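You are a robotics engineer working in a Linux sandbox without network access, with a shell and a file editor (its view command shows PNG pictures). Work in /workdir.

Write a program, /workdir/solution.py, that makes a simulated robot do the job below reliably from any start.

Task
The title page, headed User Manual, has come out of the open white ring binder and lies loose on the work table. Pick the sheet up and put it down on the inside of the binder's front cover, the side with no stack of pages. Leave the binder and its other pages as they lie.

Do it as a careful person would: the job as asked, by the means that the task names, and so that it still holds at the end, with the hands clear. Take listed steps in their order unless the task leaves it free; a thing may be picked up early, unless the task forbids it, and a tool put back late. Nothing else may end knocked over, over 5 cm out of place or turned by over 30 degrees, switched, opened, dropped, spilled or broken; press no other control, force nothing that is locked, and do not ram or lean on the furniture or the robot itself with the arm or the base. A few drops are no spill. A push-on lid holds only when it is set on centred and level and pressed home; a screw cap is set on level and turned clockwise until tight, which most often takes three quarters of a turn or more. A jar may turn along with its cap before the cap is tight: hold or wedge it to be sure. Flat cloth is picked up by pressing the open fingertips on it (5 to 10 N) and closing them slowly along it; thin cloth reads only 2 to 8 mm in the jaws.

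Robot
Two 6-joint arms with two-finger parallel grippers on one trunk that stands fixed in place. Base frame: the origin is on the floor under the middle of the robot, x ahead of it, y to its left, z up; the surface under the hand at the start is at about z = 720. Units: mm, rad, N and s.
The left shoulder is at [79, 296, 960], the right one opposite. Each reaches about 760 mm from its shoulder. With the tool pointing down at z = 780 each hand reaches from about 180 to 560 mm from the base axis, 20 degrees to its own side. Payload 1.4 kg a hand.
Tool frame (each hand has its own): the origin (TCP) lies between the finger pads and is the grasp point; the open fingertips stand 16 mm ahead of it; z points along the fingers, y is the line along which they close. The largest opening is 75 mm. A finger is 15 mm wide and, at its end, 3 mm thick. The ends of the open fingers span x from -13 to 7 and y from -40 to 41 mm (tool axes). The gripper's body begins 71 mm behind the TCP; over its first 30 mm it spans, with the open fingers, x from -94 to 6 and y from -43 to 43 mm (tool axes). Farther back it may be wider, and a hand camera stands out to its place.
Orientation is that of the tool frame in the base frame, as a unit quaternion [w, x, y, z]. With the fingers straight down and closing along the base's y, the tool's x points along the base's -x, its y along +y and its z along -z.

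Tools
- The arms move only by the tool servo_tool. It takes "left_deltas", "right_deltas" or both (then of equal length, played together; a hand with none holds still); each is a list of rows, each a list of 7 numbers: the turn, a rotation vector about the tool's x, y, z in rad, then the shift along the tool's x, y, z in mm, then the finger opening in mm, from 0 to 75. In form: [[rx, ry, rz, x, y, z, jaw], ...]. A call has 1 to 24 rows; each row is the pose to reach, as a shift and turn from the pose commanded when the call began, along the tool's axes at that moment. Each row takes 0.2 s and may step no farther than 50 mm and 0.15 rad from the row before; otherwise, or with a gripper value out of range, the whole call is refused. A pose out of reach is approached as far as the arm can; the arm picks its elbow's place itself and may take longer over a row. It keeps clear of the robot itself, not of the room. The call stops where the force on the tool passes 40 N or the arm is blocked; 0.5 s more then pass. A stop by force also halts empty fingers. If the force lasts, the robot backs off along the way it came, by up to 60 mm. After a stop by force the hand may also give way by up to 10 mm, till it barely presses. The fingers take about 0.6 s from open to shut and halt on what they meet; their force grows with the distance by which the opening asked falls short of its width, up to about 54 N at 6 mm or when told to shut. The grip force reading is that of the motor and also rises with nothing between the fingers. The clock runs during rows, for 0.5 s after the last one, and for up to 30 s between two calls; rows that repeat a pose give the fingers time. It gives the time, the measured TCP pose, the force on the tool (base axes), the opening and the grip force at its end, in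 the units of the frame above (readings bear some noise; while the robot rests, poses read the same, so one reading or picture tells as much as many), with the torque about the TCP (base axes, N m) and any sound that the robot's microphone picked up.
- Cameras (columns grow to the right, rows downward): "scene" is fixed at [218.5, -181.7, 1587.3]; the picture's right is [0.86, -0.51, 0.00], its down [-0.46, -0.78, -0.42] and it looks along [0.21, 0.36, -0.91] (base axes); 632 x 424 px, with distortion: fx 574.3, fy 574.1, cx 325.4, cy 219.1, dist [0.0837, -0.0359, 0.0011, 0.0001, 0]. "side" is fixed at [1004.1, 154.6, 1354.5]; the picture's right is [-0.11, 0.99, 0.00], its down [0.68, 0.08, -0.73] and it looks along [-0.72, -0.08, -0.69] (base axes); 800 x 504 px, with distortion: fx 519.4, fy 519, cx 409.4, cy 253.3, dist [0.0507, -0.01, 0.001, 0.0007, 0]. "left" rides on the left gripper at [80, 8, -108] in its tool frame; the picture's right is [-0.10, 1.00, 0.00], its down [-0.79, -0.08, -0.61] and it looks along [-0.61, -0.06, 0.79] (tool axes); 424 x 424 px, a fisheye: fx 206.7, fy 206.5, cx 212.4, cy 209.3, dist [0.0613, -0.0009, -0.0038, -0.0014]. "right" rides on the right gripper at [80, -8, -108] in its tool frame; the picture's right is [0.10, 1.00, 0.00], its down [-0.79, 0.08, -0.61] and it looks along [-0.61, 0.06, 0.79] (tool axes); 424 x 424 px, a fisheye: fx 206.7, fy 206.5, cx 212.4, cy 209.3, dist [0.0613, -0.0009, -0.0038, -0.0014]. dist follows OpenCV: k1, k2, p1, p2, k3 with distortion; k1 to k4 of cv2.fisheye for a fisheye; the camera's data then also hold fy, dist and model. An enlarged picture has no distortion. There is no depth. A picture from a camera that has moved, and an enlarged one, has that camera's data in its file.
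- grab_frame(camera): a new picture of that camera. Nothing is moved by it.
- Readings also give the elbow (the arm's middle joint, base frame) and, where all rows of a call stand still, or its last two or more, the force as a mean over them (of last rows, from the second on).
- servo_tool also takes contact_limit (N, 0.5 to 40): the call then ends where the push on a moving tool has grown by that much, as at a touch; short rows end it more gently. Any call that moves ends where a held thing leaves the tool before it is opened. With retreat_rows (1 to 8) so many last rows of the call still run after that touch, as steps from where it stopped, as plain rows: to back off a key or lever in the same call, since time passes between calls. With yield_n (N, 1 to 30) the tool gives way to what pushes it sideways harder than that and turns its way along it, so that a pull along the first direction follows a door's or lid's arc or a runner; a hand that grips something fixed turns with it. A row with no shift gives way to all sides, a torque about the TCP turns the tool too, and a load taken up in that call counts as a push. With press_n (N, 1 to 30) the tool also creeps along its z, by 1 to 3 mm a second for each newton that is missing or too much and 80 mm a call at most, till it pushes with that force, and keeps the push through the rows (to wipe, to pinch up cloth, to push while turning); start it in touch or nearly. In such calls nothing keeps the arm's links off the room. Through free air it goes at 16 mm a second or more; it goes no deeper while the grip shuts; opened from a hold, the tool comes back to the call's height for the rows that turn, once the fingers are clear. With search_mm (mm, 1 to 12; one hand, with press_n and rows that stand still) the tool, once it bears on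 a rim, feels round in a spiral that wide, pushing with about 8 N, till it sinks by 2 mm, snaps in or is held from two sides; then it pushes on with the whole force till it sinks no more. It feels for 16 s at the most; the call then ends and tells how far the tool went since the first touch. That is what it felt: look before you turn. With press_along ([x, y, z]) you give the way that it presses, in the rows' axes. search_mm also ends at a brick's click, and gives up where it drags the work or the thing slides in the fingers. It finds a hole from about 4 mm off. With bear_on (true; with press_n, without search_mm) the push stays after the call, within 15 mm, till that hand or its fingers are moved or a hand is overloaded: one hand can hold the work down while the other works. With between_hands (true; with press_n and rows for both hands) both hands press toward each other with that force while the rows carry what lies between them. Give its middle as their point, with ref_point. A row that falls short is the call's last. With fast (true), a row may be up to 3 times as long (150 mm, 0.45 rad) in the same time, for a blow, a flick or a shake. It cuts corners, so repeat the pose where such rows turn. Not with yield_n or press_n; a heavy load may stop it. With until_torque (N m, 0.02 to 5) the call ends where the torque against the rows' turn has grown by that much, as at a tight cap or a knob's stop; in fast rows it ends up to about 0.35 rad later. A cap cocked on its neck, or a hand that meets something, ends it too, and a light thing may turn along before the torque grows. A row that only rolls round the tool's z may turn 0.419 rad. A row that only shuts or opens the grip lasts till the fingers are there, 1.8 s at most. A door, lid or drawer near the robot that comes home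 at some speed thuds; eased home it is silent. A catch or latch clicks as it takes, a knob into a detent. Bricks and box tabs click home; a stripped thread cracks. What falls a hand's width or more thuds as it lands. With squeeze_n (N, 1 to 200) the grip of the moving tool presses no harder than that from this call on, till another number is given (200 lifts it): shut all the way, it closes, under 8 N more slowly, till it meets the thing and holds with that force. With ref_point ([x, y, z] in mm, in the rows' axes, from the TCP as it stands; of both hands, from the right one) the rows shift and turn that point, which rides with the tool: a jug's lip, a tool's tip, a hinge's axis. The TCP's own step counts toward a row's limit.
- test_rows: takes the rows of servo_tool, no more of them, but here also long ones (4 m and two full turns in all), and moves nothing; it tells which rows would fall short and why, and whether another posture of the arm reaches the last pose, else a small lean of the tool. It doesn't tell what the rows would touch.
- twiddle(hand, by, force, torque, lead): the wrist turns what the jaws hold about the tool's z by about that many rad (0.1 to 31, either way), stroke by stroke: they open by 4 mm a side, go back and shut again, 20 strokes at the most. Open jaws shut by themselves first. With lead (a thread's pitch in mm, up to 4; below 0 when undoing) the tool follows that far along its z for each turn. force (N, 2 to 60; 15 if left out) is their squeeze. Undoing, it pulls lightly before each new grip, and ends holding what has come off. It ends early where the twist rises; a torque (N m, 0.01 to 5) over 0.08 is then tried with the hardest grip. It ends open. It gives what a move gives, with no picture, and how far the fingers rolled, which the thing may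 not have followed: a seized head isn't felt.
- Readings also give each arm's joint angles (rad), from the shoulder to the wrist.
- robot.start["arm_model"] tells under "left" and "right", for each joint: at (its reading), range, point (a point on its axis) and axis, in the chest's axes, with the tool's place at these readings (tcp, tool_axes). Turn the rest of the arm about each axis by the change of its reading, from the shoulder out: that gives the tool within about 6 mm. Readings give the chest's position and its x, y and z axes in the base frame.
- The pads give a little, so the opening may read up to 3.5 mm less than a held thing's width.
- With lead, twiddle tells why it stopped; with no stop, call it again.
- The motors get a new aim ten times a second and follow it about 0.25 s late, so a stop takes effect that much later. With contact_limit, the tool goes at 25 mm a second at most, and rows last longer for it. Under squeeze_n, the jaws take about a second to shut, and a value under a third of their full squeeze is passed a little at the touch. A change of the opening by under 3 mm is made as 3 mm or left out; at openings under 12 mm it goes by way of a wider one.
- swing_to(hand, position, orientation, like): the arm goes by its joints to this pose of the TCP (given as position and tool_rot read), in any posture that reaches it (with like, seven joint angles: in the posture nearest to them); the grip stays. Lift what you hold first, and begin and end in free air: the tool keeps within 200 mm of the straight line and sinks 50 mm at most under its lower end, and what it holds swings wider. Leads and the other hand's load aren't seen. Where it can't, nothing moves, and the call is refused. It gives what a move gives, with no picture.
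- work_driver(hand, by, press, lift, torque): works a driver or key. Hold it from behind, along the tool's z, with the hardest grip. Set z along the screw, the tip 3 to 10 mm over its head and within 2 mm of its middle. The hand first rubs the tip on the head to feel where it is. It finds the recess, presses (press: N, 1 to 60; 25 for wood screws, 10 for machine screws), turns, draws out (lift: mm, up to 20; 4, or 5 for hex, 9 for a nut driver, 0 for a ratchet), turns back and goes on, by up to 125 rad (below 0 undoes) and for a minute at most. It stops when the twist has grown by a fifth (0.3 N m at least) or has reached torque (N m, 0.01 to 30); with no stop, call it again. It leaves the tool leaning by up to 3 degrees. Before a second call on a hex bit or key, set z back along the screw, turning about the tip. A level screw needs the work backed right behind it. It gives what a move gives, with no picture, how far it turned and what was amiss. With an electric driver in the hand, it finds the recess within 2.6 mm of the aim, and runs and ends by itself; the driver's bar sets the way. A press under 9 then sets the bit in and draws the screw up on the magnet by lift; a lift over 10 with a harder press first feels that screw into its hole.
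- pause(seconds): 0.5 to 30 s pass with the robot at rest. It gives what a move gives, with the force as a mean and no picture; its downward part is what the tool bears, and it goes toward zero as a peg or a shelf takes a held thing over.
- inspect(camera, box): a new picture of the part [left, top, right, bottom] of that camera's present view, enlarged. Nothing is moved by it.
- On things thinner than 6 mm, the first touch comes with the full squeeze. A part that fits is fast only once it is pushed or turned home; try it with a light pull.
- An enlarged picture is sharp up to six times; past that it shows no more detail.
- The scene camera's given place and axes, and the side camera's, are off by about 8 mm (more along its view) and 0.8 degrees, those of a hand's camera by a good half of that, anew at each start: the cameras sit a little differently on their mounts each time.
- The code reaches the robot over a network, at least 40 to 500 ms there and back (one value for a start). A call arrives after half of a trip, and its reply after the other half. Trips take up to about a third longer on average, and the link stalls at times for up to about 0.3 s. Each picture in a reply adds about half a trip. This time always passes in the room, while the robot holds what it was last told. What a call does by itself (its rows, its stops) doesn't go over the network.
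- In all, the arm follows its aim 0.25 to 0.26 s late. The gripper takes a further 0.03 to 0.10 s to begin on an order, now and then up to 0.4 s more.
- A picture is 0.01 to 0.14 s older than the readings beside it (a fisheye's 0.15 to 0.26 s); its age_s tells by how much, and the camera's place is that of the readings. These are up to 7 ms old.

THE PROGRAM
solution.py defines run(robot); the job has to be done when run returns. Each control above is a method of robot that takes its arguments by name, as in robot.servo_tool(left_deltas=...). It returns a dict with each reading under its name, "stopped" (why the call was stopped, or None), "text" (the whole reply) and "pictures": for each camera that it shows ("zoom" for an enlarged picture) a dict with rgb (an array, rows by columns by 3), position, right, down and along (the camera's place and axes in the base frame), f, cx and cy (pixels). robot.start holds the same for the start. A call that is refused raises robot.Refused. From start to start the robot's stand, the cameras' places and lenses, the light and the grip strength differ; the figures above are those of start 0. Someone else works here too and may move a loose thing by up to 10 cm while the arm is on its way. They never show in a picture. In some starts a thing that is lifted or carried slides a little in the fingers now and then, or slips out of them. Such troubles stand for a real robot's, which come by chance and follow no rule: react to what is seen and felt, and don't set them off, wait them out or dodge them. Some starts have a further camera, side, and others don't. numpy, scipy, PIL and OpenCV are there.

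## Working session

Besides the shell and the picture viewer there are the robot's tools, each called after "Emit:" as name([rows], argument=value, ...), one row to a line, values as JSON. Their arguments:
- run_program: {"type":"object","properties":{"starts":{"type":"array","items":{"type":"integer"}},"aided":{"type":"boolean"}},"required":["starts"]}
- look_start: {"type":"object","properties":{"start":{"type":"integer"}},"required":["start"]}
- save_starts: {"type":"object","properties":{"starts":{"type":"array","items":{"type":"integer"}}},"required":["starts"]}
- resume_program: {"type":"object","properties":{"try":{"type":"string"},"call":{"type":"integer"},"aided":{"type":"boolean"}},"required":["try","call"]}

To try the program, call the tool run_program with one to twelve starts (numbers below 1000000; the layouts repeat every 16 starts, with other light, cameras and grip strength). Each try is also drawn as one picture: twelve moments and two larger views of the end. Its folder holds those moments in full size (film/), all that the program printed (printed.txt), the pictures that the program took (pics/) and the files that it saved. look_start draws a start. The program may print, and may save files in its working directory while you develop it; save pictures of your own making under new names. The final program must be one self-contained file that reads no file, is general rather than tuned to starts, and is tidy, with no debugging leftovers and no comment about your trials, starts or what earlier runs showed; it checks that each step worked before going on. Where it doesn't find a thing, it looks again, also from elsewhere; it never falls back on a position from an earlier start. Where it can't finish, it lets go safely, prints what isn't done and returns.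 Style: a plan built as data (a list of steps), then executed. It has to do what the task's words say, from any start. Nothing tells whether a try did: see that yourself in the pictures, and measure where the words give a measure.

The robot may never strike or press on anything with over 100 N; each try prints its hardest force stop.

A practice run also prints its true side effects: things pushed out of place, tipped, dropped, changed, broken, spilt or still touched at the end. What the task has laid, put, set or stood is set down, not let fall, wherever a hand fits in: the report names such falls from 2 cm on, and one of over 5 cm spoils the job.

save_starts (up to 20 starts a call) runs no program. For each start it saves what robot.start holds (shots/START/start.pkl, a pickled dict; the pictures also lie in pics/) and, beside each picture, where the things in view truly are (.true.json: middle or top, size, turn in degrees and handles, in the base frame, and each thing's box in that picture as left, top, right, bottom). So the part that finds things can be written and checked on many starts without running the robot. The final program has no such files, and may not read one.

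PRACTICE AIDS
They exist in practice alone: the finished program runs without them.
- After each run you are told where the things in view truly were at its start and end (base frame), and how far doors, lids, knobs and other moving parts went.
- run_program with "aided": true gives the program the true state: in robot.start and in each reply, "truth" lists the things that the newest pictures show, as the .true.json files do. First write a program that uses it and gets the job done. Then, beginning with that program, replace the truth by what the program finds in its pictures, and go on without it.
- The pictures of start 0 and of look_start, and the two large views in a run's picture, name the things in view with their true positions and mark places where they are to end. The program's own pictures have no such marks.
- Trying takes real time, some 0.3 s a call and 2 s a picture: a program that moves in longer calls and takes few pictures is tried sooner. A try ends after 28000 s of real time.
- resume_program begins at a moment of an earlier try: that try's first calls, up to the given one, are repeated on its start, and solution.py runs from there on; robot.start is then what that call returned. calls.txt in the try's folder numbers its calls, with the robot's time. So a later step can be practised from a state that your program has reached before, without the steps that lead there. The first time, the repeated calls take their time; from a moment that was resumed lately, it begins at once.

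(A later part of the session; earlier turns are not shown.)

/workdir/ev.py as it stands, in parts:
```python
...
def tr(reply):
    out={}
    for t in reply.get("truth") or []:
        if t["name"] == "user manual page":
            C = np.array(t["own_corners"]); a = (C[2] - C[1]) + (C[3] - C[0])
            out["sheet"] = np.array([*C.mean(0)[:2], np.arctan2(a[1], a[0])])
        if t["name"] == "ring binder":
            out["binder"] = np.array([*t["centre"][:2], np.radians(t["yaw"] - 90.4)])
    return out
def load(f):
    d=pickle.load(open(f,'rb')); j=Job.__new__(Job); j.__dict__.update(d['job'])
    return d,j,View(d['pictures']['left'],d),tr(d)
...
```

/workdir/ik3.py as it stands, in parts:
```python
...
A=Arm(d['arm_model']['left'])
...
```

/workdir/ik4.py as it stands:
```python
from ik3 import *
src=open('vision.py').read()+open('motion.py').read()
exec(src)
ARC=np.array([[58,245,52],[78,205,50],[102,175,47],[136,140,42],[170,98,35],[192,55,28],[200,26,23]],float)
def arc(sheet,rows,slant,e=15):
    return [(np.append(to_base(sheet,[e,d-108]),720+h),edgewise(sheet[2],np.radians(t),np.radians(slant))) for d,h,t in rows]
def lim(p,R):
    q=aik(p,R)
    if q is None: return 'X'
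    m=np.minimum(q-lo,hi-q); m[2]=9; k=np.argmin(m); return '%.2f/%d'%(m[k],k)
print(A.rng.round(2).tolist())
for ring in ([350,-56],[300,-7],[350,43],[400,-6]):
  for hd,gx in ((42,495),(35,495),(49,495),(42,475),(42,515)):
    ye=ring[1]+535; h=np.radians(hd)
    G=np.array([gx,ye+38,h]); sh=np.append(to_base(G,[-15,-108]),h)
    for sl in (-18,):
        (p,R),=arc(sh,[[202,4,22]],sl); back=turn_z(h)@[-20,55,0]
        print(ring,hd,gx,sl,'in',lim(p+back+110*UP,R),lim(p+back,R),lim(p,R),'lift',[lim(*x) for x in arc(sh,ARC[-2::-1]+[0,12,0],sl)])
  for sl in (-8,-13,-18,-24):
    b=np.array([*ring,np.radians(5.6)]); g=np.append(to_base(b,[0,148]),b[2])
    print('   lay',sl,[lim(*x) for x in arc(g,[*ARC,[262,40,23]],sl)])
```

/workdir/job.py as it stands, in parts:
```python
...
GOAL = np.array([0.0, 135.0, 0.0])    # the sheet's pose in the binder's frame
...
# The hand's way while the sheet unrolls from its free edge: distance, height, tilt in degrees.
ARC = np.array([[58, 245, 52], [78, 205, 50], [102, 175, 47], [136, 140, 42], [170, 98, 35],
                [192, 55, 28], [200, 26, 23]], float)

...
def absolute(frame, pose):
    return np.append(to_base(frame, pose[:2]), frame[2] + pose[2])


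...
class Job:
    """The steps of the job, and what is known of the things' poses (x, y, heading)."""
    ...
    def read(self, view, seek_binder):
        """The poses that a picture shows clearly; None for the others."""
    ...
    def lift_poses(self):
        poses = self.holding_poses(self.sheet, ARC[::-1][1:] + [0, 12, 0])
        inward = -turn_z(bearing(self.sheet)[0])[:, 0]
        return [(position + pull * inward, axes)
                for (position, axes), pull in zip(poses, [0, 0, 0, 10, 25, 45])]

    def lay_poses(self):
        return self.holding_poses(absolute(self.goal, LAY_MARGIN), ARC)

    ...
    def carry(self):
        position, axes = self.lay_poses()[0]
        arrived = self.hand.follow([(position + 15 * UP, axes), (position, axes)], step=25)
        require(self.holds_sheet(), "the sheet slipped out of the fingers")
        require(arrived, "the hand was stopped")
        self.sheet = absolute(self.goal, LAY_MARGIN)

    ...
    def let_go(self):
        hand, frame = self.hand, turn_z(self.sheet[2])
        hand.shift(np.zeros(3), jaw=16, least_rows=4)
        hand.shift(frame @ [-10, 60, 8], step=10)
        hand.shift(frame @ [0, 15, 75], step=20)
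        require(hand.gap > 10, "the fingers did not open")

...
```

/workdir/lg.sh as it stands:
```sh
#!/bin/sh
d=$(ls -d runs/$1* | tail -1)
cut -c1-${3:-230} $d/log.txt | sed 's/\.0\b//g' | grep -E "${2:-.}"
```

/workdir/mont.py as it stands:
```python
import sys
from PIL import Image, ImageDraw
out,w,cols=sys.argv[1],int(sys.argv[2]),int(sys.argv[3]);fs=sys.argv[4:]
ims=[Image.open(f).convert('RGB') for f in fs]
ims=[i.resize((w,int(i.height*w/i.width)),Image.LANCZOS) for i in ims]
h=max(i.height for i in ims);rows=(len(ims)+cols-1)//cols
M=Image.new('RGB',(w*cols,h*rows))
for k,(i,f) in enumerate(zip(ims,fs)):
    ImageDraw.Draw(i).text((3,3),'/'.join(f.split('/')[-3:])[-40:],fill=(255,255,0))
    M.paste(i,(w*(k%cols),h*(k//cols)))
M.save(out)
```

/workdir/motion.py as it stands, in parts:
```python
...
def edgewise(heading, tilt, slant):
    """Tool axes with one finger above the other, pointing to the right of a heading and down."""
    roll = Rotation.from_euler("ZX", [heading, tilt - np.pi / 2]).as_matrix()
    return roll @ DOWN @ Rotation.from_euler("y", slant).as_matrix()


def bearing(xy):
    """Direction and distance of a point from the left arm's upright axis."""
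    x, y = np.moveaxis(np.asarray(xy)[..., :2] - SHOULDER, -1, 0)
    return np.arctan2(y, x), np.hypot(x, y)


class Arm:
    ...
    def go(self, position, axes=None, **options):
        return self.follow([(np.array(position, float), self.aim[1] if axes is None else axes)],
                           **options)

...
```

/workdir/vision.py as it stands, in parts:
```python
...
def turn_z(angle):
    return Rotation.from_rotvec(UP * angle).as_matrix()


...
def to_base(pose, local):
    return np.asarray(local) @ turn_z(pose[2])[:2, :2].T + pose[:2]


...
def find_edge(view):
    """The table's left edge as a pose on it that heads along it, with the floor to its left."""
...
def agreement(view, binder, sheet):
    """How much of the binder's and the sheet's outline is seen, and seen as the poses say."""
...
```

```bash
cd /workdir && for s in 2 3; do ./lg.sh 012_start$s 'LOOK|CUT|let_go' 200 | sed 's/open=1//; s/gap=0 //; s/z=\[720, 720, 720, 720\] top=721//; s/z=\[723, 723, 723, 723\]//; s/ B=.* E=/ E=/'; echo; done
```

```text
LOOK 1 survey E=None [[0.76, 0.99], [1, 1]] err [-0.6, -0.5] -3.1 | dB (1 -9 -0.1) dS (-0 -7 -0.2) truerel (366 132 0.4)
LOOK 2 survey E=(602 575 -1.2) [[0.46, 0.99], [0.58, 1]] err [-0.3, -1] 0.2 | dB (4 -3 -0.3) dS (3 -3 -0.3) truerel (366 132 0.4)
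LOOK 3 look_at_sheet E=(840 568 -1.3) [[0.46, 0.99], [0.83, 1]] err [-0.3, -0.5] -0.6 | dB (3 -5 -0.2) dS (1 -6 -0.3) truerel (366 132 0.4)
LOOK 4 slide E=None [[0.08, 0.69], [0.79, 0.99]] err [0.4, -0] 2 | dB (10 -38 -13.6) dS (3 -4 -0.1) truerel (373 130 -0.2)
LOOK 5 look_at_sheet E=(543 573 -1.5) [[0.37, 1], [0.82, 1]] err [-0.7, -1.1] -0.6 | dB  dS (3 -6 -0.3) truerel 
LOOK 6 slide E=None [[0, 1], [0.58, 0.97]] err [-0.3, -0.5] 0.9 | dB  dS (4 -3 -0.1) truerel 
LOOK 7 look_at_sheet E=(322 579 -1.6) [[0.35, 0.99], [0.82, 0.95]] err [-0.6, -1.3] -1.1 | dB  dS (5 -5 -0.2) truerel 
LOOK 8 look_at_cover E=(920 565 -1) [[0.83, 0.99], [0.58, 1]] err [-0.9, -0.8] -3 | dB (3 -8 -0.2) dS (1 -5 0.2) truerel (206 458 33)
LOOK 9 look_at_sheet E=(322 577 -1.1) [[0.37, 1], [0.83, 0.95]] err [-1.1, -1.3] -1 | dB  dS (4 -5 0.1) truerel 
  let_go t=104.7 aim=[347, 275, 750] off=[-2, -1, -5] F=[2, 2, -2] gap=16 S=(340 182 3.6) z=[735, 723, 723, 741] top=744    
  let_go t=106.7 aim=[332, 333, 758] off=[1, -1, 3] F=[-0, -3, 1] gap=16 S=(338 183 4.3)  top=725    
  let_go t=108.2 aim=[330, 348, 833] off=[-1, -3, -3] F=[-0, 1, -4] gap=16 S=(338 183 4.3)  top=725    
LOOK 10 look_at_cover E=(934 569 -0.9) [[0.82, 0.99], [0.81, 0.99]] err [-0.8, -1.1] -2.8 | dB (4 -8 -0.4) dS (3 -6 -0.4) truerel (2 140 -1.3)
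LOOK 11 slide E=None [[0.34, 0.97], [0.58, 0.98]] err [-0.6, -0.1] -2.8 | dB (3 -8 1.8) dS (-2 -6 0.6) truerel (2 141 -1.2)
LOOK 12 look_at_cover E=(932 567 -1.3) [[0.82, 0.99], [0.81, 0.99]] err [-0.7, -1.2] -3.1 | dB (4 -9 -0.4) dS (4 -7 -0.7) truerel (1 141 -1.1)
LOOK 13 slide E=None [[0.34, 0.91], [0.57, 0.98]] err [-0.7, -0.1] -2.9 | dB (3 -8 1.9) dS (-2 -7 0.7) truerel (1 141 -1.1)
LOOK 14 look_at_cover E=(926 567 -0.7) [[0.82, 0.99], [0.8, 0.99]] err [-0.6, -1.1] -2.7 | dB (4 -9 -0.5) dS (3 -7 -0.4) truerel (-0 140 -1.1)
LOOK 15 slide E=None [[0.35, 0.94], [0.58, 0.98]] err [-0.6, -0] -2.7 | dB (4 -9 2.2) dS (-2 -7 0.6) truerel (-0 140 -1)
LOOK 16 look_at_cover E=(940 569 -0.8) [[0.82, 0.99], [0.8, 0.99]] err [-0.7, -1.2] -2.8 | dB (4 -9 0.6) dS (4 -7 -0.4) truerel (-3 140 0)
LOOK 17 slide E=None [[0.35, 0.96], [0.57, 0.97]] err [-0.6, -0.1] -3 | dB (4 -8 3) dS (-2 -6 0.6) truerel (-3 140 0)
LOOK 18 look_at_cover E=(940 569 -1.2) [[0.81, 0.99], [0.8, 0.99]] err [-0.7, -1.1] -2.4 | dB (4 -8 0.7) dS (4 -6 -0.3) truerel (-4 140 0.2)

LOOK 1 survey E=None [[0.77, 0.99], [1, 1]] err [1.4, -3.6] 2.2 | dB (0 -4 3.8) dS (-14 23 3.8) truerel (366 131 0.4)
LOOK 2 survey E=(620 535 2.9) [[0.54, 1], [0.6, 1]] err [3, -2] 2.2 | dB (22 -6 3.9) dS (8 19 3.8) truerel (366 131 0.4)
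LOOK 3 look_at_sheet E=(852 538 1.3) [[0.5, 1], [0.84, 1]] err [3.5, -2.8] 6.4 | dB (9 -7 2.5) dS (-1 10 2.4) truerel (366 131 0.4)
LOOK 4 slide E=None [[0.06, 0.98], [0.78, 0.8]] err [4.2, -5.3] 21.5 | dB (8 -7 1.1) dS (19 4 1.9) truerel (373 129 -0.3)
LOOK 5 look_at_sheet E=(862 537 1.3) [[0.49, 1], [0.84, 1]] err [3.4, -2.8] 5.1 | dB (8 -8 2.5) dS (-3 9 2.5) truerel (364 133 1.1)
LOOK 6 slide E=(1088 670 10.4) [[0.07, 0.99], [0.77, 0.81]] err [4.1, -4.7] 23.4 | dB (14 -39 1.5) dS (21 5 2.1) truerel (372 131 0.7)
LOOK 7 look_at_sheet E=(856 538 1.3) [[0.5, 1], [0.84, 1]] err [3.5, -2.7] 6.2 | dB (8 -7 2.5) dS (-2 10 2.7) truerel (363 136 1.8)
LOOK 8 slide E=(1064 651 7.7) [[0.08, 0.99], [0.77, 0.81]] err [4, -4.1] 23.9 | dB (14 -39 1.5) dS (21 5 2.3) truerel (372 134 1.8)
LOOK 9 look_at_sheet E=(860 538 1.4) [[0.49, 0.99], [0.86, 1]] err [3.4, -2.7] 5.6 | dB (8 -7 2.5) dS (-3 9 2.6) truerel (358 141 3.5)
LOOK 10 slide E=(1067 639 9.8) [[0.08, 1], [0.77, 0.81]] err [3.7, -4.8] 16.6 | dB (12 -43 1.3) dS (11 6 2.2) truerel (368 139 3.5)
LOOK 11 look_at_sheet E=(854 537 1.3) [[0.49, 0.99], [0.86, 1]] err [3.4, -2.8] 5.1 | dB (8 -7 2.5) dS (-2 9 2.5) truerel (356 145 4.4)
LOOK 12 slide E=(1069 629 11) [[0.1, 1], [0.77, 0.84]] err [3.6, -5.1] 11.4 | dB (12 -42 1.4) dS (5 7 2.5) truerel (363 142 4.1)
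LOOK 13 look_at_sheet E=(854 537 1.3) [[0.49, 0.99], [0.86, 1]] err [3.4, -2.8] 5 | dB (9 -8 2.6) dS (-2 8 2.5) truerel (351 147 4.6)
LOOK 14 slide E=(1090 625 12) [[0.09, 1], [0.78, 0.87]] err [3.4, -5.4] 9.4 | dB (5 -8 1) dS (0 5 2.4) truerel (363 145 5.3)
LOOK 15 look_at_sheet E=(693 538 2.6) [[0.46, 1], [0.83, 1]] err [3.4, -1.3] 4.5 | dB  dS (-2 6 3.6) truerel 
LOOK 16 slide E=(664 542 0) [[0, 1], [0.6, 0.97]] err [6.5, 0.7] 10.7 | dB  dS (10 13 2.4) truerel 
LOOK 17 look_at_sheet E=(358 521 2) [[0.41, 1], [0.81, 0.95]] err [2.9, -1.1] 2.8 | dB  dS (-1 1 4) truerel 
LOOK 18 look_at_cover E=(993 565 -0.4) [[0.84, 0.99], [0.55, 1]] err [1.7, -3.8] 2 | dB (6 -4 3.9) dS (-30 10 4.5) truerel (199 457 33.1)
LOOK 19 look_at_sheet E=(434 525 2.6) [[0.43, 1], [0.82, 0.96]] err [2.9, -1.2] 3.5 | dB  dS (-2 2 4.1) truerel 
  let_go t=195.6 aim=[382, 229, 749] off=[-2, -0, -2] F=[1, -1, -2] gap=16.1 S=(385 132 5.4) z=[733, 723, 723, 737] top=742    
  let_go t=197.6 aim=[363, 286, 757] off=[-4, -3, -4] F=[-0, -2, -2] gap=16.1 S=(384 132 5.8) z=[724, 723, 723, 723] top=730    
  let_go t=199.1 aim=[360, 301, 832] off=[-2, -2, -3] F=[1, -1, -4] gap=16.1 S=(384 132 5.8) z=[724, 723, 723, 723] top=730    
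LOOK 20 look_at_cover E=(1002 564 0.3) [[0.83, 0.99], [0.79, 1]] err [1.6, -3.6] 2.1 | dB (5 -5 3.9) dS (-6 -3 3.7) truerel (-2 139 0.2)
LOOK 21 slide E=None [[0.42, 0.91], [0.59, 0.99]] err [2.8, -3.1] 4.8 | dB (5 1 3.6) dS (-6 2 3.5) truerel (-2 139 0.2)
LOOK 22 look_at_cover E=None [[0.79, 0.99], [0.82, 0.99]] err [1.5, -3.7] 1.5 | dB (5 -2 4.1) dS (-5 0 3.9) truerel (-2 138 0.2)
LOOK 23 slide E=None [[0.43, 0.9], [0.59, 0.99]] err [2.8, -3] 4.6 | dB (6 2 3.6) dS (-5 4 3.7) truerel (-2 138 0.2)
LOOK 24 look_at_cover E=None [[0.8, 0.99], [0.81, 1]] err [1.5, -3.6] 1.4 | dB (4 -3 4) dS (-6 -1 3.9) truerel (-3 139 0.1)
LOOK 25 slide E=None [[0.43, 0.9], [0.59, 0.99]] err [2.8, -3] 4.8 | dB (5 1 3.6) dS (-6 2 3.6) truerel (-3 139 0.1)
LOOK 26 look_at_cover E=(860 559 4.1) [[0.8, 0.99], [0.81, 1]] err [1.6, -3.7] 1.5 | dB (6 -2 4.1) dS (-5 -0 4) truerel (-3 139 0.1)
LOOK 27 slide E=None [[0.43, 0.91], [0.58, 0.99]] err [2.8, -3.1] 4.7 | dB (7 1 4.1) dS (-6 2 3.8) truerel (-3 139 -0)
LOOK 28 look_at_cover E=None [[0.79, 0.99], [0.81, 1]] err [1.5, -3.7] 1.5 | dB (6 -2 4) dS (-5 -1 4) truerel (-3 138 0.2)
```

```bash
cd /workdir && grep CUT runs/012_start1/log.txt | cut -c150-520; ./lg.sh 012_start3 'press|slide' 200 | sed 's/open=1//; s/gap=0 //; s/z=\[720, 720, 720, 720\] top=721//; s/z=\[723, 723, 723, 723\]//' | grep -v LOOK | sed -n '1,6p;44,52p;62,70p';  ./lg.sh 012_start2 'press|slide' 200 | sed 's/open=1//; s/gap=0 //; s/z=\[720, 720, 720, 720\] top=721//; s/z=\[723, 723, 723, 723\]//' | grep -v LOOK | sed -n '15,24p'; python ev.py runs/012_start3/v{04,06,14,20,21}.pkl runs/012_start1/v{04,08,12}.pkl 2>&1 | tail -3
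```

```text
UT q=[-0.435, 0.894, 0.0, 2.203, 0.522, 0.447, -0.578]  ["left hand out of reach, approached as far as the arm can: row 4 (row 4: the arm would meet the robot's body; short by 9.0 mm and 0.0 rad)"]
T q=[-0.436, 0.894, 0.0, 2.203, 0.524, 0.449, -0.579]  ["left hand out of reach, approached as far as the arm can: row 1 (row 1: the arm would meet the robot's body; short by 19.0 mm and 0.0 rad)"]
q=[-0.436, 0.894, 0.0, 2.203, 0.524, 0.449, -0.579]  ["left hand out of reach, approached as far as the arm can: row 1 (row 1: the arm would meet the robot's body; short by 14.0 mm and 0.0 rad)"]
  press t=20.8 aim=[629, 229, 824] off=[-3, -2, 3] F=[2, -1, 1] S=(752 160 6)     
  press t=22.7 aim=[632, 231, 759] off=[2, -2, 9] F=[-1, -0, 2] S=(752 160 6)     
  press t=24.7 aim=[627, 231, 721] off=[6, -3, 14] F=[-2, 0, 3] S=(754 160 5.8)     
  press t=25.5 aim=[627, 231, 716] off=[8, -2, 19] F=[-4, -0, 4] S=(756 159 5.5)     
  press t=26.4 aim=[627, 231, 711] off=[11, -3, 23] F=[-5, 0, 6] S=(758 158 5.3)     
  slide t=30.9 aim=[627, 231, 759] off=[-5, -1, -13] F=[-0, 0, -2] S=(750 162 6.7)     
  press t=141.9 aim=[592, 407, 723] off=[7, 1, 13] F=[-2, 0, 4] S=(605 402 33.7) z=[720, 720, 720, 718] top=721    
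  press t=142.8 aim=[592, 407, 718] off=[9, 2, 18] F=[2, 0, 4] S=(607 402 33.7) z=[720, 720, 720, 718] top=721    
  press t=143.7 aim=[592, 407, 713] off=[11, 3, 23] F=[-12, -3, 7] S=(609 403 33.6) z=[720, 720, 720, 718] top=721    
  slide t=148.4 aim=[546, 478, 713] off=[29, -1, 23] F=[5, 0, 3] S=(582 468 36.5) z=[720, 720, 720, 692] top=722    
  slide t=149.2 aim=[546, 478, 713] off=[29, -1, 23] F=[5, -0, 4] S=(582 468 36.5) z=[720, 720, 720, 692] top=722    
  slide t=151.9 aim=[546, 478, 760] off=[-1, -3, -8] F=[4, 2, -2] S=(553 468 38.7) z=[720, 720, 720, 691] top=722    
  press t=207.3 aim=[377, 131, 829] off=[2, -1, -3] F=[6, -2, -2] S=(384 132 5.8) z=[724, 723, 723, 723] top=730    
  press t=209.2 aim=[375, 132, 764] off=[3, -1, 6] F=[1, 0, 2] S=(384 132 5.8) z=[724, 723, 723, 723] top=730    
  press t=211 aim=[374, 132, 728] off=[3, -1, 9] F=[-1, 1, 5] S=(385 132 5.8) z=[724, 723, 723, 723] top=730    
  slide t=235.2 aim=[376, 128, 724] off=[-1, 3, 13] F=[-6, 3, 10] S=(384 132 5.8) z=[724, 723, 723, 723] top=730    
  slide t=237.5 aim=[376, 128, 764] off=[-3, 4, -5] F=[0, -1, -2] S=(384 132 5.7) z=[724, 723, 723, 723] top=730    
  press t=245.9 aim=[375, 132, 829] off=[1, 0, -2] F=[4, -2, -0] S=(384 132 5.7) z=[724, 723, 723, 723] top=730    
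  press t=247.8 aim=[374, 132, 764] off=[3, -1, 4] F=[-0, -0, 2] S=(384 132 5.7) z=[724, 723, 723, 723] top=730    
  press t=249.6 aim=[373, 133, 729] off=[3, -1, 8] F=[0, 0, 4] S=(384 132 5.7) z=[724, 723, 723, 723] top=730    
  press t=250.5 aim=[373, 133, 724] off=[3, -1, 13] F=[-1, 1, 8] S=(384 132 5.7) z=[724, 723, 723, 723] top=730    
  slide t=253.8 aim=[377, 126, 724] off=[-2, 5, 13] F=[-4, 3, 9] S=(384 132 5.6) z=[724, 723, 723, 723] top=730    
  slide t=254.6 aim=[377, 126, 724] off=[-2, 5, 13] F=[-4, 3, 9] S=(384 132 5.7) z=[724, 723, 723, 723] top=730    
  slide t=256.8 aim=[377, 126, 764] off=[-4, 5, -5] F=[0, 0, -3] S=(384 132 5.7) z=[724, 723, 723, 723] top=730    
  press t=117.5 aim=[339, 178, 764] off=[3, -1, 4] F=[-0, 0, 2] S=(338 183 4.3)  top=725    
  press t=119.3 aim=[336, 179, 729] off=[4, -1, 10] F=[-2, 0, 10] S=(338 183 4.4)  top=725    
  slide t=122.9 aim=[336, 171, 729] off=[4, 4, 11] F=[-0, 4, 10] S=(338 183 4.5)  top=725    
  slide t=123.8 aim=[336, 171, 729] off=[4, 4, 11] F=[-1, 3, 11] S=(338 183 4.5)  top=725    
  slide t=125.8 aim=[336, 171, 764] off=[-3, 4, -4] F=[-0, -0, -5] S=(338 183 4.5)  top=725    
  press t=134.5 aim=[339, 177, 829] off=[-0, -1, -1] F=[3, -1, -0] S=(338 183 4.5)  top=725    
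  press t=136.4 aim=[339, 178, 764] off=[2, -0, 2] F=[-2, -0, 2] S=(338 183 4.5)  top=725    
  press t=138.2 aim=[337, 177, 731] off=[3, -0, 9] F=[-1, 1, 8] S=(338 183 4.5)  top=725    
  slide t=141.8 aim=[337, 170, 731] off=[3, 5, 9] F=[-3, 3, 9] S=(338 183 4.6)  top=725    
  slide t=142.6 aim=[337, 170, 731] off=[3, 5, 9] F=[-3, 3, 8] S=(338 183 4.6)  top=725    
    b,s,e,seen=j.read(v,'survey' in d['caller'] or 'cover' in d['caller'])
    ^^^^^^^^^^
ValueError: not enough values to unpack (expected 4, got 3)
```

View /workdir/runs/012_start1/film.png

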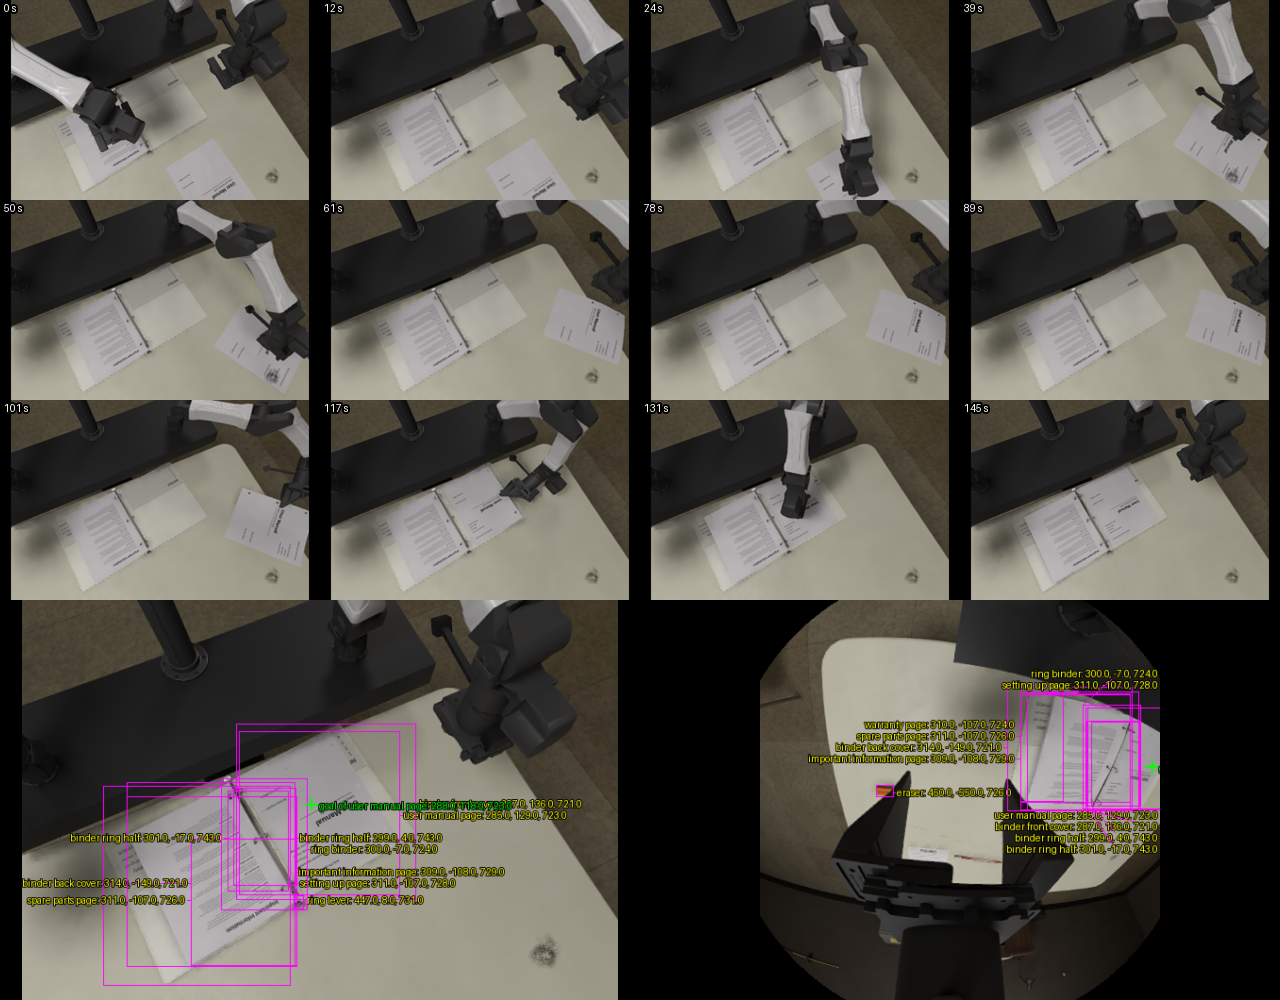

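```bash
cd /workdir && python - <<'EOF'
s=open('ev.py').read()
s=s.replace("b,s,e,seen=j.read(v,'survey' in d['caller'] or 'cover' in d['caller'])","j.read(v,'survey' in d['caller'] or 'cover' in d['caller']); b,s,seen=LAST; e=find_edge(v)")
s=s.replace("def load(f):","_ag=agreement\nLAST=[]\ndef agreement(v,b,s):\n    r=_ag(v,b,s); LAST[:]=[b,s,r]; return r\ndef load(f):")
open('ev.py','w').write(s)
import pickle,glob
for f in sorted(glob.glob('runs/012_start1/v*.pkl')):
    d=pickle.load(open(f,'rb'))
    print(f[-7:-4],d['time_s'],[[c[2] for c in t['own_corners']] for t in d['truth'] if t['name']=='important information page'],end='; ')
EOF
echo; python ev.py runs/012_start3/v{04,06,14,20,21}.pkl runs/012_start1/v{04,08,12}.pkl 2>&1 | tail -8; ./lg.sh 012_start3 'take|settle|lift|carry|lay' 200
```

```text
v01 5.9 [[732.0, 725.0, 725.0, 732.0]]; v02 12.7 [[732.0, 725.0, 725.0, 732.0]]; v03 17.0 [[732.0, 725.0, 725.0, 732.0]]; v04 25.3 [[732.0, 725.0, 725.0, 732.0]]; v05 41.2 [[732.0, 725.0, 725.0, 732.0]]; v06 50.1 [[732.0, 725.0, 725.0, 732.0]]; v07 61.5 [[732.0, 725.0, 725.0, 732.0]]; v08 69.1 [[732.0, 725.0, 725.0, 732.0]]; v09 78.8 [[732.0, 725.0, 725.0, 732.0]]; v10 83.6 [[732.0, 725.0, 725.0, 732.0]]; v11 89.0 [[732.0, 725.0, 725.0, 732.0]]; v12 123.2 [[731.0, 733.0, 730.0, 732.0]]; v13 130.9 [[731.0, 733.0, 730.0, 732.0]]; v14 140.4 [[731.0, 733.0, 730.0, 732.0]]; 
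012_start3/v04.pkl slide/slide_to_edge dB (8 -7 1.1) dS (19 4 1.9) E None {'binder': [0.06, 0.98], 'sheet': [0.78, 0.8]} [ 4.2 -5.3] 21.5
012_start3/v06.pkl slide/slide_to_edge dB (14 -39 1.5) dS (21 5 2.1) E (1088 670 10.4) {'binder': [0.07, 0.99], 'sheet': [0.77, 0.81]} [ 4.1 -4.7] 23.4
012_start3/v14.pkl slide/slide_to_edge dB (5 -8 1.0) dS (0 5 2.4) E (1090 625 12.0) {'binder': [0.09, 1.0], 'sheet': [0.78, 0.87]} [ 3.4 -5.4] 9.4
012_start3/v20.pkl view_toward/look_at_cover dB (5 -5 3.9) dS (-6 -3 3.7) E (1002 564 0.3) {'binder': [0.83, 0.99], 'sheet': [0.79, 1.0]} [ 1.6 -3.6] 2.1
012_start3/v21.pkl slide/straighten dB (5 1 3.6) dS (-6 2 3.5) E None {'binder': [0.42, 0.91], 'sheet': [0.59, 0.99]} [ 2.8 -3.1] 4.8
012_start1/v04.pkl slide/slide_to_edge dB (29 -6 -10.0) dS (5 -1 -0.2) E None {'binder': [0.03, 1.0], 'sheet': [0.75, 0.96]} [3.5 0.6] 11.4
012_start1/v08.pkl slide/slide_to_edge dB  dS (1 4 0.9) E None {'binder': [0.0, 0.0], 'sheet': [0.59, 0.89]} [1.1 1.5] 9.9
012_start1/v12.pkl view_toward/look_at_cover dB (6 -3 0.0) dS (5 -0 -0.1) E None {'binder': [0.74, 0.96], 'sheet': [0.78, 1.0]} [ 1.2 -1.6] 4.2
  take t=171.5 aim=[447, 575, 834] off=[0, 4, 5] F=[2, 4, -1] gap=74.9 S=(553 468 38.7) z=[720, 720, 720, 691] top=722 open=1   
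  take t=173.3 aim=[447, 575, 724] off=[-0, 1, 5] F=[-3, -4, 3] gap=74.9 S=(553 468 38.7) z=[720, 720, 720, 691] top=722 open=1   
  settle t=174.2 aim=[447, 575, 719] off=[0, 1, 5] F=[-2, -3, 2] gap=74.9 S=(553 468 38.7) z=[720, 720, 720, 691] top=722 open=1   
  take t=176 aim=[499, 548, 719] off=[1, 2, 7] F=[-3, -1, 2] gap=74.9 S=(553 468 38.7) z=[720, 720, 720, 691] top=722 open=1   
  take t=178.3 aim=[499, 548, 745] off=[1, 2, -2] F=[2, 1, -1] gap=1.4 S=(554 472 38.4) z=[726, 720, 720, 744] top=744 open=1   
  take t=179.3 aim=[499, 548, 745] off=[0, 2, -2] F=[2, 3, -2] gap=1.4 S=(554 472 38.4) z=[726, 720, 720, 744] top=744 open=1   
  lift t=183.4 aim=[554, 428, 977] off=[1, -1, -10] F=[-0, 0, -3] gap=1.4 S=(546 419 41) z=[955, 767, 757, 942] top=975 open=0.51   
  carry t=187.2 aim=[404, 88, 965] off=[2, -0, 6] F=[1, 1, 2] gap=1.4 S=(398 88 8.8) z=[953, 765, 764, 950] top=982 open=0.49   
  lay t=192.2 aim=[379, 228, 740] off=[0, -1, 1] F=[-1, 0, 4] gap=1.4 S=(384 130 5.3) z=[729, 723, 723, 747] top=747 open=1   
  settle t=193.1 aim=[381, 229, 745] off=[-1, -1, -3] F=[-0, -2, -2] gap=1.4 S=(384 131 5.6) z=[730, 723, 723, 744] top=744 open=1   
  settle t=193.9 aim=[382, 229, 749] off=[-2, -1, -4] F=[-0, -1, -3] gap=1.4 S=(385 132 4.8) z=[730, 723, 723, 751] top=751 open=1   
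```

View /workdir/m.png

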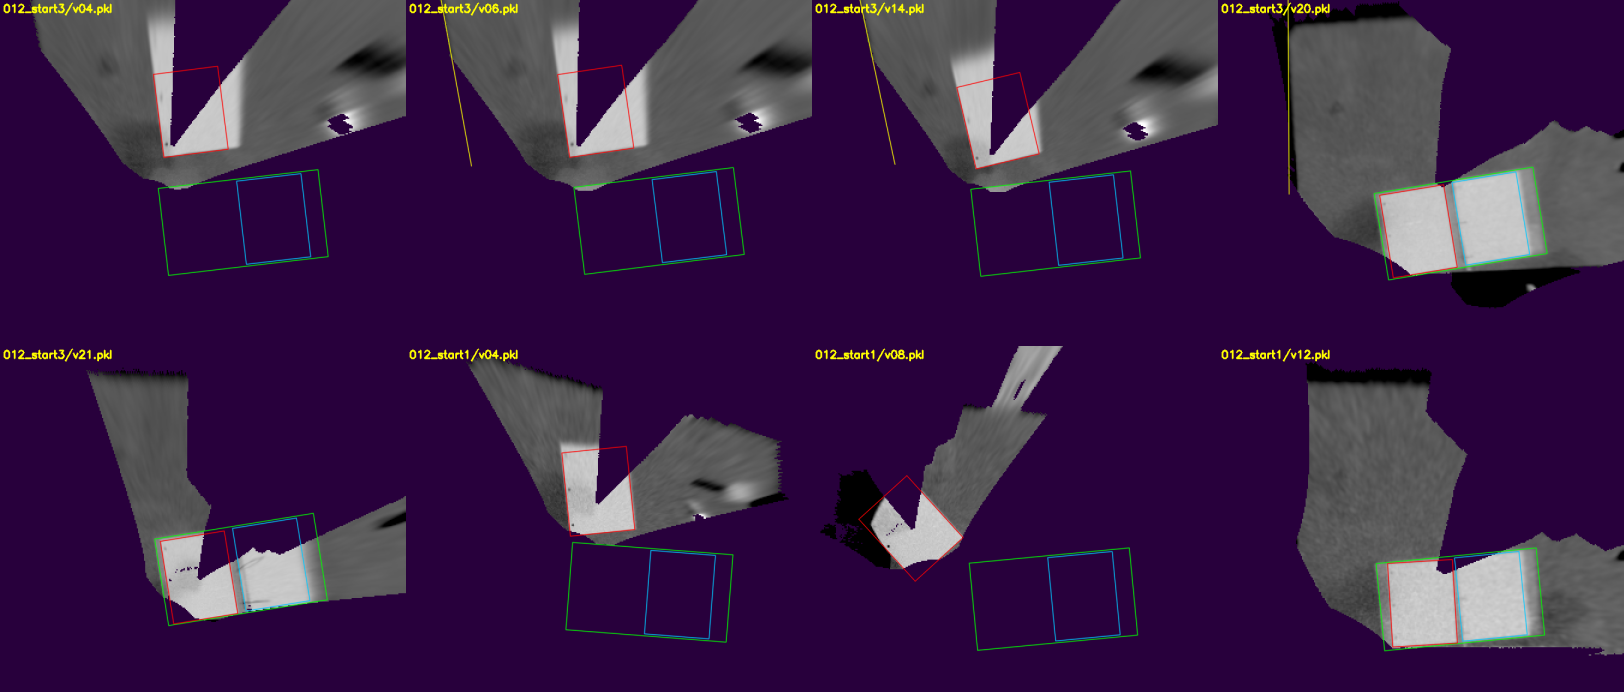

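```bash
cd /workdir && cat > ik5.py <<'EOF'
exec(open('ik4.py').read().split("print(A.rng")[0])
ARC=np.array([[30,245,66],[45,212,66],[70,195,64],[102,173,61],[136,138,53],[170,96,41],[192,55,29],[200,26,22]],float)
for ring in ([350,-56],[300,-7],[350,43],[400,-6]):
  ye=ring[1]+535
  for hd,dx in ((42,0),(35,20),(49,20),(35,-20)):
    h=np.radians(hd); gx=60+np.sqrt(500**2-(ye+38-300)**2)+dx
    G=np.array([gx,ye+38,h]); sh=np.append(to_base(G,[-15,-108]),h)
    inward=-turn_z(bearing(sh)[0])[:,0]
    for sl in (-18,):
        (p,R),=arc(sh,[[202,4,22]],sl); back=turn_z(h)@[-20,55,0]
        print(ring,hd,round(gx),sl,'in',lim(p+back,R),'lift',[lim(p+k*inward,R) for (p,R),k in zip(arc(sh,ARC[-2::-1]+[0,10,0],sl),[0,0,15,45,70,100,120])])
  for sl in (-10,-18,-24):
    b=np.array([*ring,np.radians(5.6)]); g=np.append(to_base(b,[0,146]),b[2])
    print('   lay',sl,[lim(*x) for x in arc(g,ARC,sl)],[lim(*arc(g,[[250,36,23]],sl,e)[0]) for e in (15,40)])
EOF
python ik5.py | tr -d "'"; grep -n "" runs/012_start3/calls.txt | awk '$2>165 && $2<200' | cut -d: -f2 | tr '\n' ';'; grep "LOOK 1[89]" runs/012_start3/log.txt | cut -c1-110
```

```text
[350, -56] 42 510 -18 in 0.38/5 lift [0.57/5, 0.79/5, 1.03/5, 0.92/4, 0.84/4, 0.80/4, 0.70/4]
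[350, -56] 35 530 -18 in 0.35/5 lift [0.52/5, 0.74/5, 0.94/4, 0.83/4, 0.78/4, 0.75/4, 0.67/4]
[350, -56] 49 530 -18 in 0.48/5 lift [0.67/5, 0.88/5, 1.11/3, 0.90/4, 0.80/4, 0.75/4, 0.66/4]
[350, -56] 35 490 -18 in 0.33/5 lift [0.49/5, 0.72/5, 0.96/5, 0.91/4, 0.85/4, 0.82/4, 0.72/4]
   lay -10 [0.71/4, 0.84/4, 0.95/4, 0.98/3, 0.78/3, 0.64/3, 0.50/5, 0.37/5] [0.36/5, 0.36/5]
   lay -18 [0.85/4, 0.98/4, 1.01/3, 0.85/3, 0.64/3, 0.48/3, 0.47/3, 0.42/5] [0.36/5, 0.36/5]
   lay -24 [0.95/4, 1.07/3, 0.92/3, 0.76/3, 0.54/3, 0.38/3, 0.37/3, 0.28/4] [0.38/5, 0.39/5]
[300, -7] 42 483 -18 in 0.34/5 lift [0.51/5, 0.74/5, 0.98/5, 0.88/4, 0.82/4, 0.79/4, 0.70/4]
[300, -7] 35 503 -18 in 0.33/5 lift [0.47/5, 0.70/5, 0.85/4, 0.79/4, 0.76/4, 0.75/4, 0.66/4]
[300, -7] 49 503 -18 in 0.40/5 lift [0.59/5, 0.81/5, 1.05/5, 0.88/4, 0.80/4, 0.76/4, 0.67/4]
[300, -7] 35 463 -18 in 0.33/5 lift [0.46/5, 0.68/5, 0.91/4, 0.85/4, 0.82/4, 0.80/4, 0.70/4]
   lay -10 [0.75/4, 0.87/4, 0.87/3, 0.73/3, 0.57/3, 0.49/3, 0.46/5, 0.35/5] [0.44/5, 0.42/5]
   lay -18 [0.87/4, 0.88/3, 0.76/3, 0.61/3, 0.43/3, 0.33/3, 0.41/3, 0.33/5] [0.38/5, 0.36/5]
   lay -24 [0.95/4, 0.81/3, 0.68/3, 0.53/3, 0.33/3, 0.22/3, 0.29/3, 0.33/5] [0.34/5, 0.33/5]
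[350, 43] 42 447 -18 in 0.33/5 lift [0.47/5, 0.69/5, 0.88/4, 0.82/4, 0.79/4, 0.77/4, 0.68/4]
[350, 43] 35 467 -18 in X lift [0.45/5, 0.66/5, 0.73/4, 0.73/4, 0.73/4, 0.73/4, 0.64/4]
[350, 43] 49 467 -18 in 0.35/5 lift [0.53/5, 0.75/5, 0.96/4, 0.84/4, 0.79/4, 0.76/4, 0.67/4]
[350, 43] 35 427 -18 in X lift [0.44/5, 0.65/5, 0.78/4, 0.78/4, 0.77/4, 0.76/4, 0.67/4]
   lay -10 [0.69/4, 0.81/4, 0.88/4, 0.91/3, 0.81/3, 0.67/5, 0.48/5, 0.38/5] [0.47/5, 0.45/5]
   lay -18 [0.84/4, 0.96/4, 0.87/3, 0.77/3, 0.65/3, 0.63/3, 0.44/5, 0.33/5] [0.39/5, 0.38/5]
   lay -24 [0.94/4, 0.88/3, 0.78/3, 0.66/3, 0.54/3, 0.51/3, 0.44/5, 0.32/5] [0.35/5, 0.34/5]
[400, -6] 42 483 -18 in 0.34/5 lift [0.51/5, 0.74/5, 0.97/5, 0.88/4, 0.82/4, 0.79/4, 0.70/4]
[400, -6] 35 503 -18 in 0.33/5 lift [0.47/5, 0.70/5, 0.85/4, 0.78/4, 0.76/4, 0.75/4, 0.66/4]
[400, -6] 49 503 -18 in 0.40/5 lift [0.59/5, 0.81/5, 1.05/5, 0.88/4, 0.80/4, 0.76/4, 0.67/4]
[400, -6] 35 463 -18 in 0.33/5 lift [0.46/5, 0.68/5, 0.91/4, 0.85/4, 0.82/4, 0.80/4, 0.70/4]
   lay -10 [0.65/4, 0.77/4, 0.86/4, 0.97/4, 0.95/5, 0.70/5, 0.47/5, 0.34/5] [0.38/5, 0.37/5]
   lay -18 [0.81/4, 0.94/4, 1.04/4, 0.99/3, 0.83/3, 0.74/5, 0.49/5, 0.36/5] [0.35/5, 0.35/5]
   lay -24 [0.93/4, 1.07/4, 1.02/3, 0.88/3, 0.72/3, 0.62/3, 0.53/5, 0.39/5] [0.34/5, 0.35/5]
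100 165.7 s servo_tool;101 166.6 s servo_tool;102 166.7 s grab_frame;103 168.4 s test_rows;104 171.5 s servo_tool;105 173.3 s servo_tool;106 174.2 s servo_tool;107 176.0 s servo_tool;108 178.3 s servo_tool;109 179.3 s servo_tool;110 183.4 s servo_tool;111 187.2 s servo_tool;112 192.2 s servo_tool;113 193.1 s servo_tool;114 193.9 s servo_tool;115 195.6 s servo_tool;116 197.6 s servo_tool;117 199.1 s servo_tool;LOOK 18 look_at_cover B=(406 -10 9.5) S=(523 477 43.2) rel=(197 462 33.7) E=(993 565 -0.4) [[0.84, 0.99], [0.5
LOOK 19 look_at_sheet B=(432 -13 9.4) S=(552 470 42.8) rel=(197 457 33.4) E=(434 525 2.6) [[0.43, 1.0], [0.82,
```

```bash
cd /workdir && python - <<'EOF'
s=open('job.py').read()
s=s.replace('''ARC = np.array([[58, 245, 52], [78, 205, 50], [102, 175, 47], [136, 140, 42], [170, 98, 35],
                [192, 55, 28], [200, 26, 23]], float)''','''ARC = np.array([[30, 245, 66], [45, 212, 66], [70, 195, 64], [102, 173, 61], [136, 138, 53],
                [170, 96, 41], [192, 55, 29], [200, 26, 22]], float)''')
s=s.replace("ARC[::-1][1:] + [0, 12, 0]","ARC[::-1][1:] + [0, 10, 0]").replace("[0, 0, 0, 10, 25, 45]","[0, 0, 10, 35, 60, 85, 105]")
open('job.py','w').write(s)
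EOF
cat > e1.py <<'EOF'

def run(robot):
    job = Job(robot)
    hand = job.hand
    hand.jaw = 0
    hand.aim = (np.array([499., 548, 745]), edgewise(np.radians(42.8), np.radians(22), np.radians(-18)))
    job.slant = np.radians(-18)
    job.sheet = np.array([552, 470, np.radians(42.8)]); job.binder = np.array([406, -10, np.radians(9.5)]); job.goal = absolute(job.binder, GOAL)
    for p in job.lift_poses():
        hand.go(*p, step=20)
    robot.inspect(camera="side", box=[450, 100, 800, 480])
    job.carry()
    for p in job.lay_poses()[1:]:
        hand.go(*p, step=15)
        if p[0][2] in (720+173, 720+96): robot.inspect(camera="side", box=[300, 130, 600, 400])
    job.let_go()
    robot.inspect(camera="side", box=[300, 130, 600, 400])
EOF
cat vision.py motion.py job.py debug.py e1.py > solution.py
```

```text
(no output)
```

Emit:
resume_program(try="012_start3", call=109, aided=true)

```text
start 3: the program ran to its end; ended at 206 s after 22 calls; force stops 0; side effects: none; picture: runs/013_start3/film.png
truly, at the start (base frame, mm): user manual page middle [751.0, 168.0, 720.0], its own corners [[602.0, 253.0, 720.0], [624.0, 38.0, 720.0], [901.0, 67.0, 720.0], [879.0, 282.0, 720.0]], 100% lying open; open front cover of the binder top [388.0, 118.0, 723.0], turned 96.0 degrees; ring lever middle [254.0, -21.0, 731.0], turned to -0.0 degrees (shut 0.0, open 40.0); binder ring half middle [401.0, -17.0, 743.0], turned to -0.0 degrees (shut 0.0, open 20.0); binder ring half middle [399.0, 4.0, 743.0], turned to -0.0 degrees (shut 0.0, open 20.0); binder front cover middle [387.0, 136.0, 721.0], turned to 0.0 degrees (shut 97.0, open 0.0); ring binder middle [400.0, -6.0, 724.0], turned 96.0 degrees; important information page middle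 [409.0, -108.0, 727.0], its own corners [[261.0, -21.0, 732.0], [281.0, -236.0, 725.0], [559.0, -211.0, 725.0], [539.0, 4.0, 732.0]], 100% lying open; setting up page middle [411.0, -107.0, 726.0], its own corners [[262.0, -22.0, 731.0], [283.0, -237.0, 725.0], [561.0, -209.0, 725.0], [540.0, 6.0, 731.0]], 100% lying open; spare parts page middle [411.0, -107.0, 725.0], its own corners [[262.0, -22.0, 730.0], [284.0, -237.0, 724.0], [562.0, -208.0, 724.0], [540.0, 7.0, 730.0]], 100% lying open; binder back cover middle [414.0, -149.0, 721.0], turned to 0.0 degrees (shut 97.0, open 0.0); ring lever middle [547.0, 8.0, 731.0], turned to -0.0 degrees (shut 0.0, open 40.0)
truly, at the end (base frame, mm): user manual page middle [388.0, 150.0, 737.0], its own corners [[241.0, 237.0, 723.0], [263.0, 22.0, 723.0], [532.0, 52.0, 746.0], [518.0, 256.0, 721.0]], 100% lying open; open front cover of the binder top [353.0, 146.0, 723.0], turned 106.0 degrees; binder front cover middle [348.0, 163.0, 721.0], turned to -0.0 degrees (shut 97.0, open 0.0); binder ring half middle [385.0, 36.0, 743.0], turned to -0.0 degrees (shut 0.0, open 20.0); ring binder middle [388.0, 26.0, 724.0], turned 106.0 degrees; binder ring half middle [391.0, 15.0, 743.0], turned to -0.0 degrees (shut 0.0, open 20.0); ring lever middle [530.0, 67.0, 731.0], turned to -0.0 degrees (shut 0.0, open 40.0); ring lever middle [247.0, -15.0, 731.0], turned to -0.0 degrees (shut 0.0, open 40.0); spare parts page middle [417.0, -71.0, 725.0], its own corners [[255.0, -15.0, 729.0], [316.0, -221.0, 724.0], [584.0, -143.0, 724.0], [523.0, 64.0, 729.0]], 100% lying open; setting up page middle [417.0, -71.0, 726.0], its own corners [[255.0, -15.0, 731.0], [315.0, -222.0, 725.0], [583.0, -144.0, 725.0], [523.0, 64.0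, 731.0]], 100% lying open; daily checks page middle [416.0, -71.0, 726.0], its own corners [[255.0, -14.0, 730.0], [315.0, -221.0, 724.0], [583.0, -144.0, 724.0], [523.0, 63.0, 730.0]], 100% lying open; service record page middle [415.0, -71.0, 725.0], its own corners [[254.0, -13.0, 730.0], [313.0, -221.0, 724.0], [581.0, -145.0, 724.0], [523.0, 63.0, 729.0]], 100% lying open; warranty page middle [416.0, -71.0, 724.0], its own corners [[255.0, -14.0, 729.0], [314.0, -221.0, 723.0], [582.0, -144.0, 723.0], [523.0, 63.0, 729.0]], 100% lying open; important information page middle [415.0, -72.0, 727.0], its own corners [[254.0, -13.0, 731.0], [312.0, -221.0, 726.0], [581.0, -146.0, 725.0], [523.0, 62.0, 731.0]], 100% lying open; eraser middle [550.0, -550.0, 726.0], turned 90.0 degrees; binder back cover middle [428.0, -112.0, 721.0], turned to 0.0 degrees (shut 97.0, open 0.0)
truly, parts that move: ring lever turns from 0 (shut) to 40 (open) degrees: -0 at the start, -0 to -0 on the way, -0 at the end; binder ring half turns from 0 (shut) to 20 (open) degrees: -0 at the start, -0 to -0 on the way, -0 at the end; binder ring half turns from 0 (shut) to 20 (open) degrees: -0 at the start, -0 to -0 on the way, 0 at the end; binder front cover turns from 97 (shut) to 0 (open) degrees: 0 at the start, 0 to 0 on the way, -0 at the end; binder back cover turns from 97 (shut) to 0 (open) degrees: 0 at the start, 0 to 0 on the way, 0 at the end; ring lever turns from 0 (shut) to 40 (open) degrees: -0 at the start, -0 to -0 on the way, -0 at the end; ring lever turns from 0 (shut) to 40 (open) degrees: -0 at the start, -0 to -0 on the way, -0 at the end; pen button slides from 0 (shut) to 6 (open) mm: -0 at the start, -0 to -0 on the way, -0 at the end
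```

```bash
cd /workdir && ./lg.sh 013; python mont.py m.png 400 4 $(ls runs/013_start3/pics/*zoom.png)
```

```text
  run t=180.6 aim=[506, 542, 785] off=[0, 2, -4] F=[2, 2, -4] gap=1.4 S=(555 470 37.4) z=[763, 720, 720, 785] top=785 open=1   
  run t=181.8 aim=[521, 526, 826] off=[-2, -0, -7] F=[-2, -3, -1] gap=1.4 S=(560 460 36.5) z=[810, 720, 720, 821] top=823 open=0.91   
  run t=183 aim=[535, 497, 868] off=[-2, -2, -9] F=[-1, -1, -2] gap=1.4 S=(564 440 35.5) z=[858, 720, 720, 865] top=866 open=0.77   
  run t=184.3 aim=[534, 464, 903] off=[-1, -0, -8] F=[-2, 0, -3] gap=1.4 S=(554 426 35.7) z=[899, 720, 720, 900] top=905 open=0.58   
  run t=185.3 aim=[532, 433, 925] off=[2, -1, -3] F=[8, 4, 0] gap=1.4 S=(530 426 37.9) z=[924, 720, 720, 917] top=933 open=0.41   
  run t=186.3 aim=[525, 406, 942] off=[4, 2, -3] F=[8, 5, 1] gap=1.4 S=(524 415 28.8) z=[935, 727, 745, 938] top=951 open=0.36   
  run t=187.4 aim=[517, 389, 975] off=[-2, 1, -10] F=[1, 1, -2] gap=1.4 S=(509 395 29.3) z=[965, 756, 769, 963] top=978 open=0.36   
  carry t=191.2 aim=[409, 61, 965] off=[1, -1, 7] F=[1, 1, 3] gap=1.4 S=(416 69 -4.2) z=[967, 758, 782, 973] top=987 open=0.35   
  run t=192.5 aim=[407, 75, 932] off=[1, -1, 0] F=[3, -3, 1] gap=1.4 S=(413 67 -7.5) z=[930, 723, 751, 946] top=947 open=0.31   
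  run t=193.7 aim=[403, 100, 915] off=[1, -0, -2] F=[3, -2, 0] gap=1.4 S=(408 67 -2.4) z=[902, 723, 748, 928] top=928 open=0.51   
  run t=195 aim=[398, 132, 893] off=[1, -2, -2] F=[7, -3, -1] gap=1.4 S=(406 83 -2.1) z=[866, 723, 750, 903] top=904 open=0.66   
  run t=196.6 aim=[392, 165, 858] off=[2, -1, 4] F=[-3, -0, 2] gap=1.4 S=(403 107 -3.3) z=[815, 723, 750, 877] top=877 open=0.78   
  run t=198 aim=[386, 199, 816] off=[3, -4, 4] F=[-2, -2, 2] gap=1.4 S=(400 121 -0.3) z=[758, 723, 753, 828] top=828 open=0.89   
  run t=199.6 aim=[383, 220, 775] off=[2, 0, 2] F=[-0, -2, 3] gap=1.4 S=(393 129 4.5) z=[723, 727, 758, 780] top=781 open=0.98   
  run t=200.9 aim=[381, 228, 746] off=[2, 1, 1] F=[-2, -0, 4] gap=1.4 S=(389 135 5.4) z=[723, 723, 757, 752] top=766 open=1   
  let_go t=202.7 aim=[381, 228, 746] off=[3, 1, 0] F=[0, 1, 2] gap=16.1 S=(392 137 4.4) z=[723, 723, 749, 740] top=771 open=1   
  let_go t=204.7 aim=[362, 286, 754] off=[-3, -2, -3] F=[-1, -4, 0] gap=16.1 S=(388 142 5.1) z=[723, 723, 746, 721] top=766 open=1   
  let_go t=206.2 aim=[359, 301, 829] off=[-5, -1, -4] F=[2, 3, -4] gap=16.1 S=(388 142 5.1) z=[723, 723, 746, 721] top=766 open=1   
```

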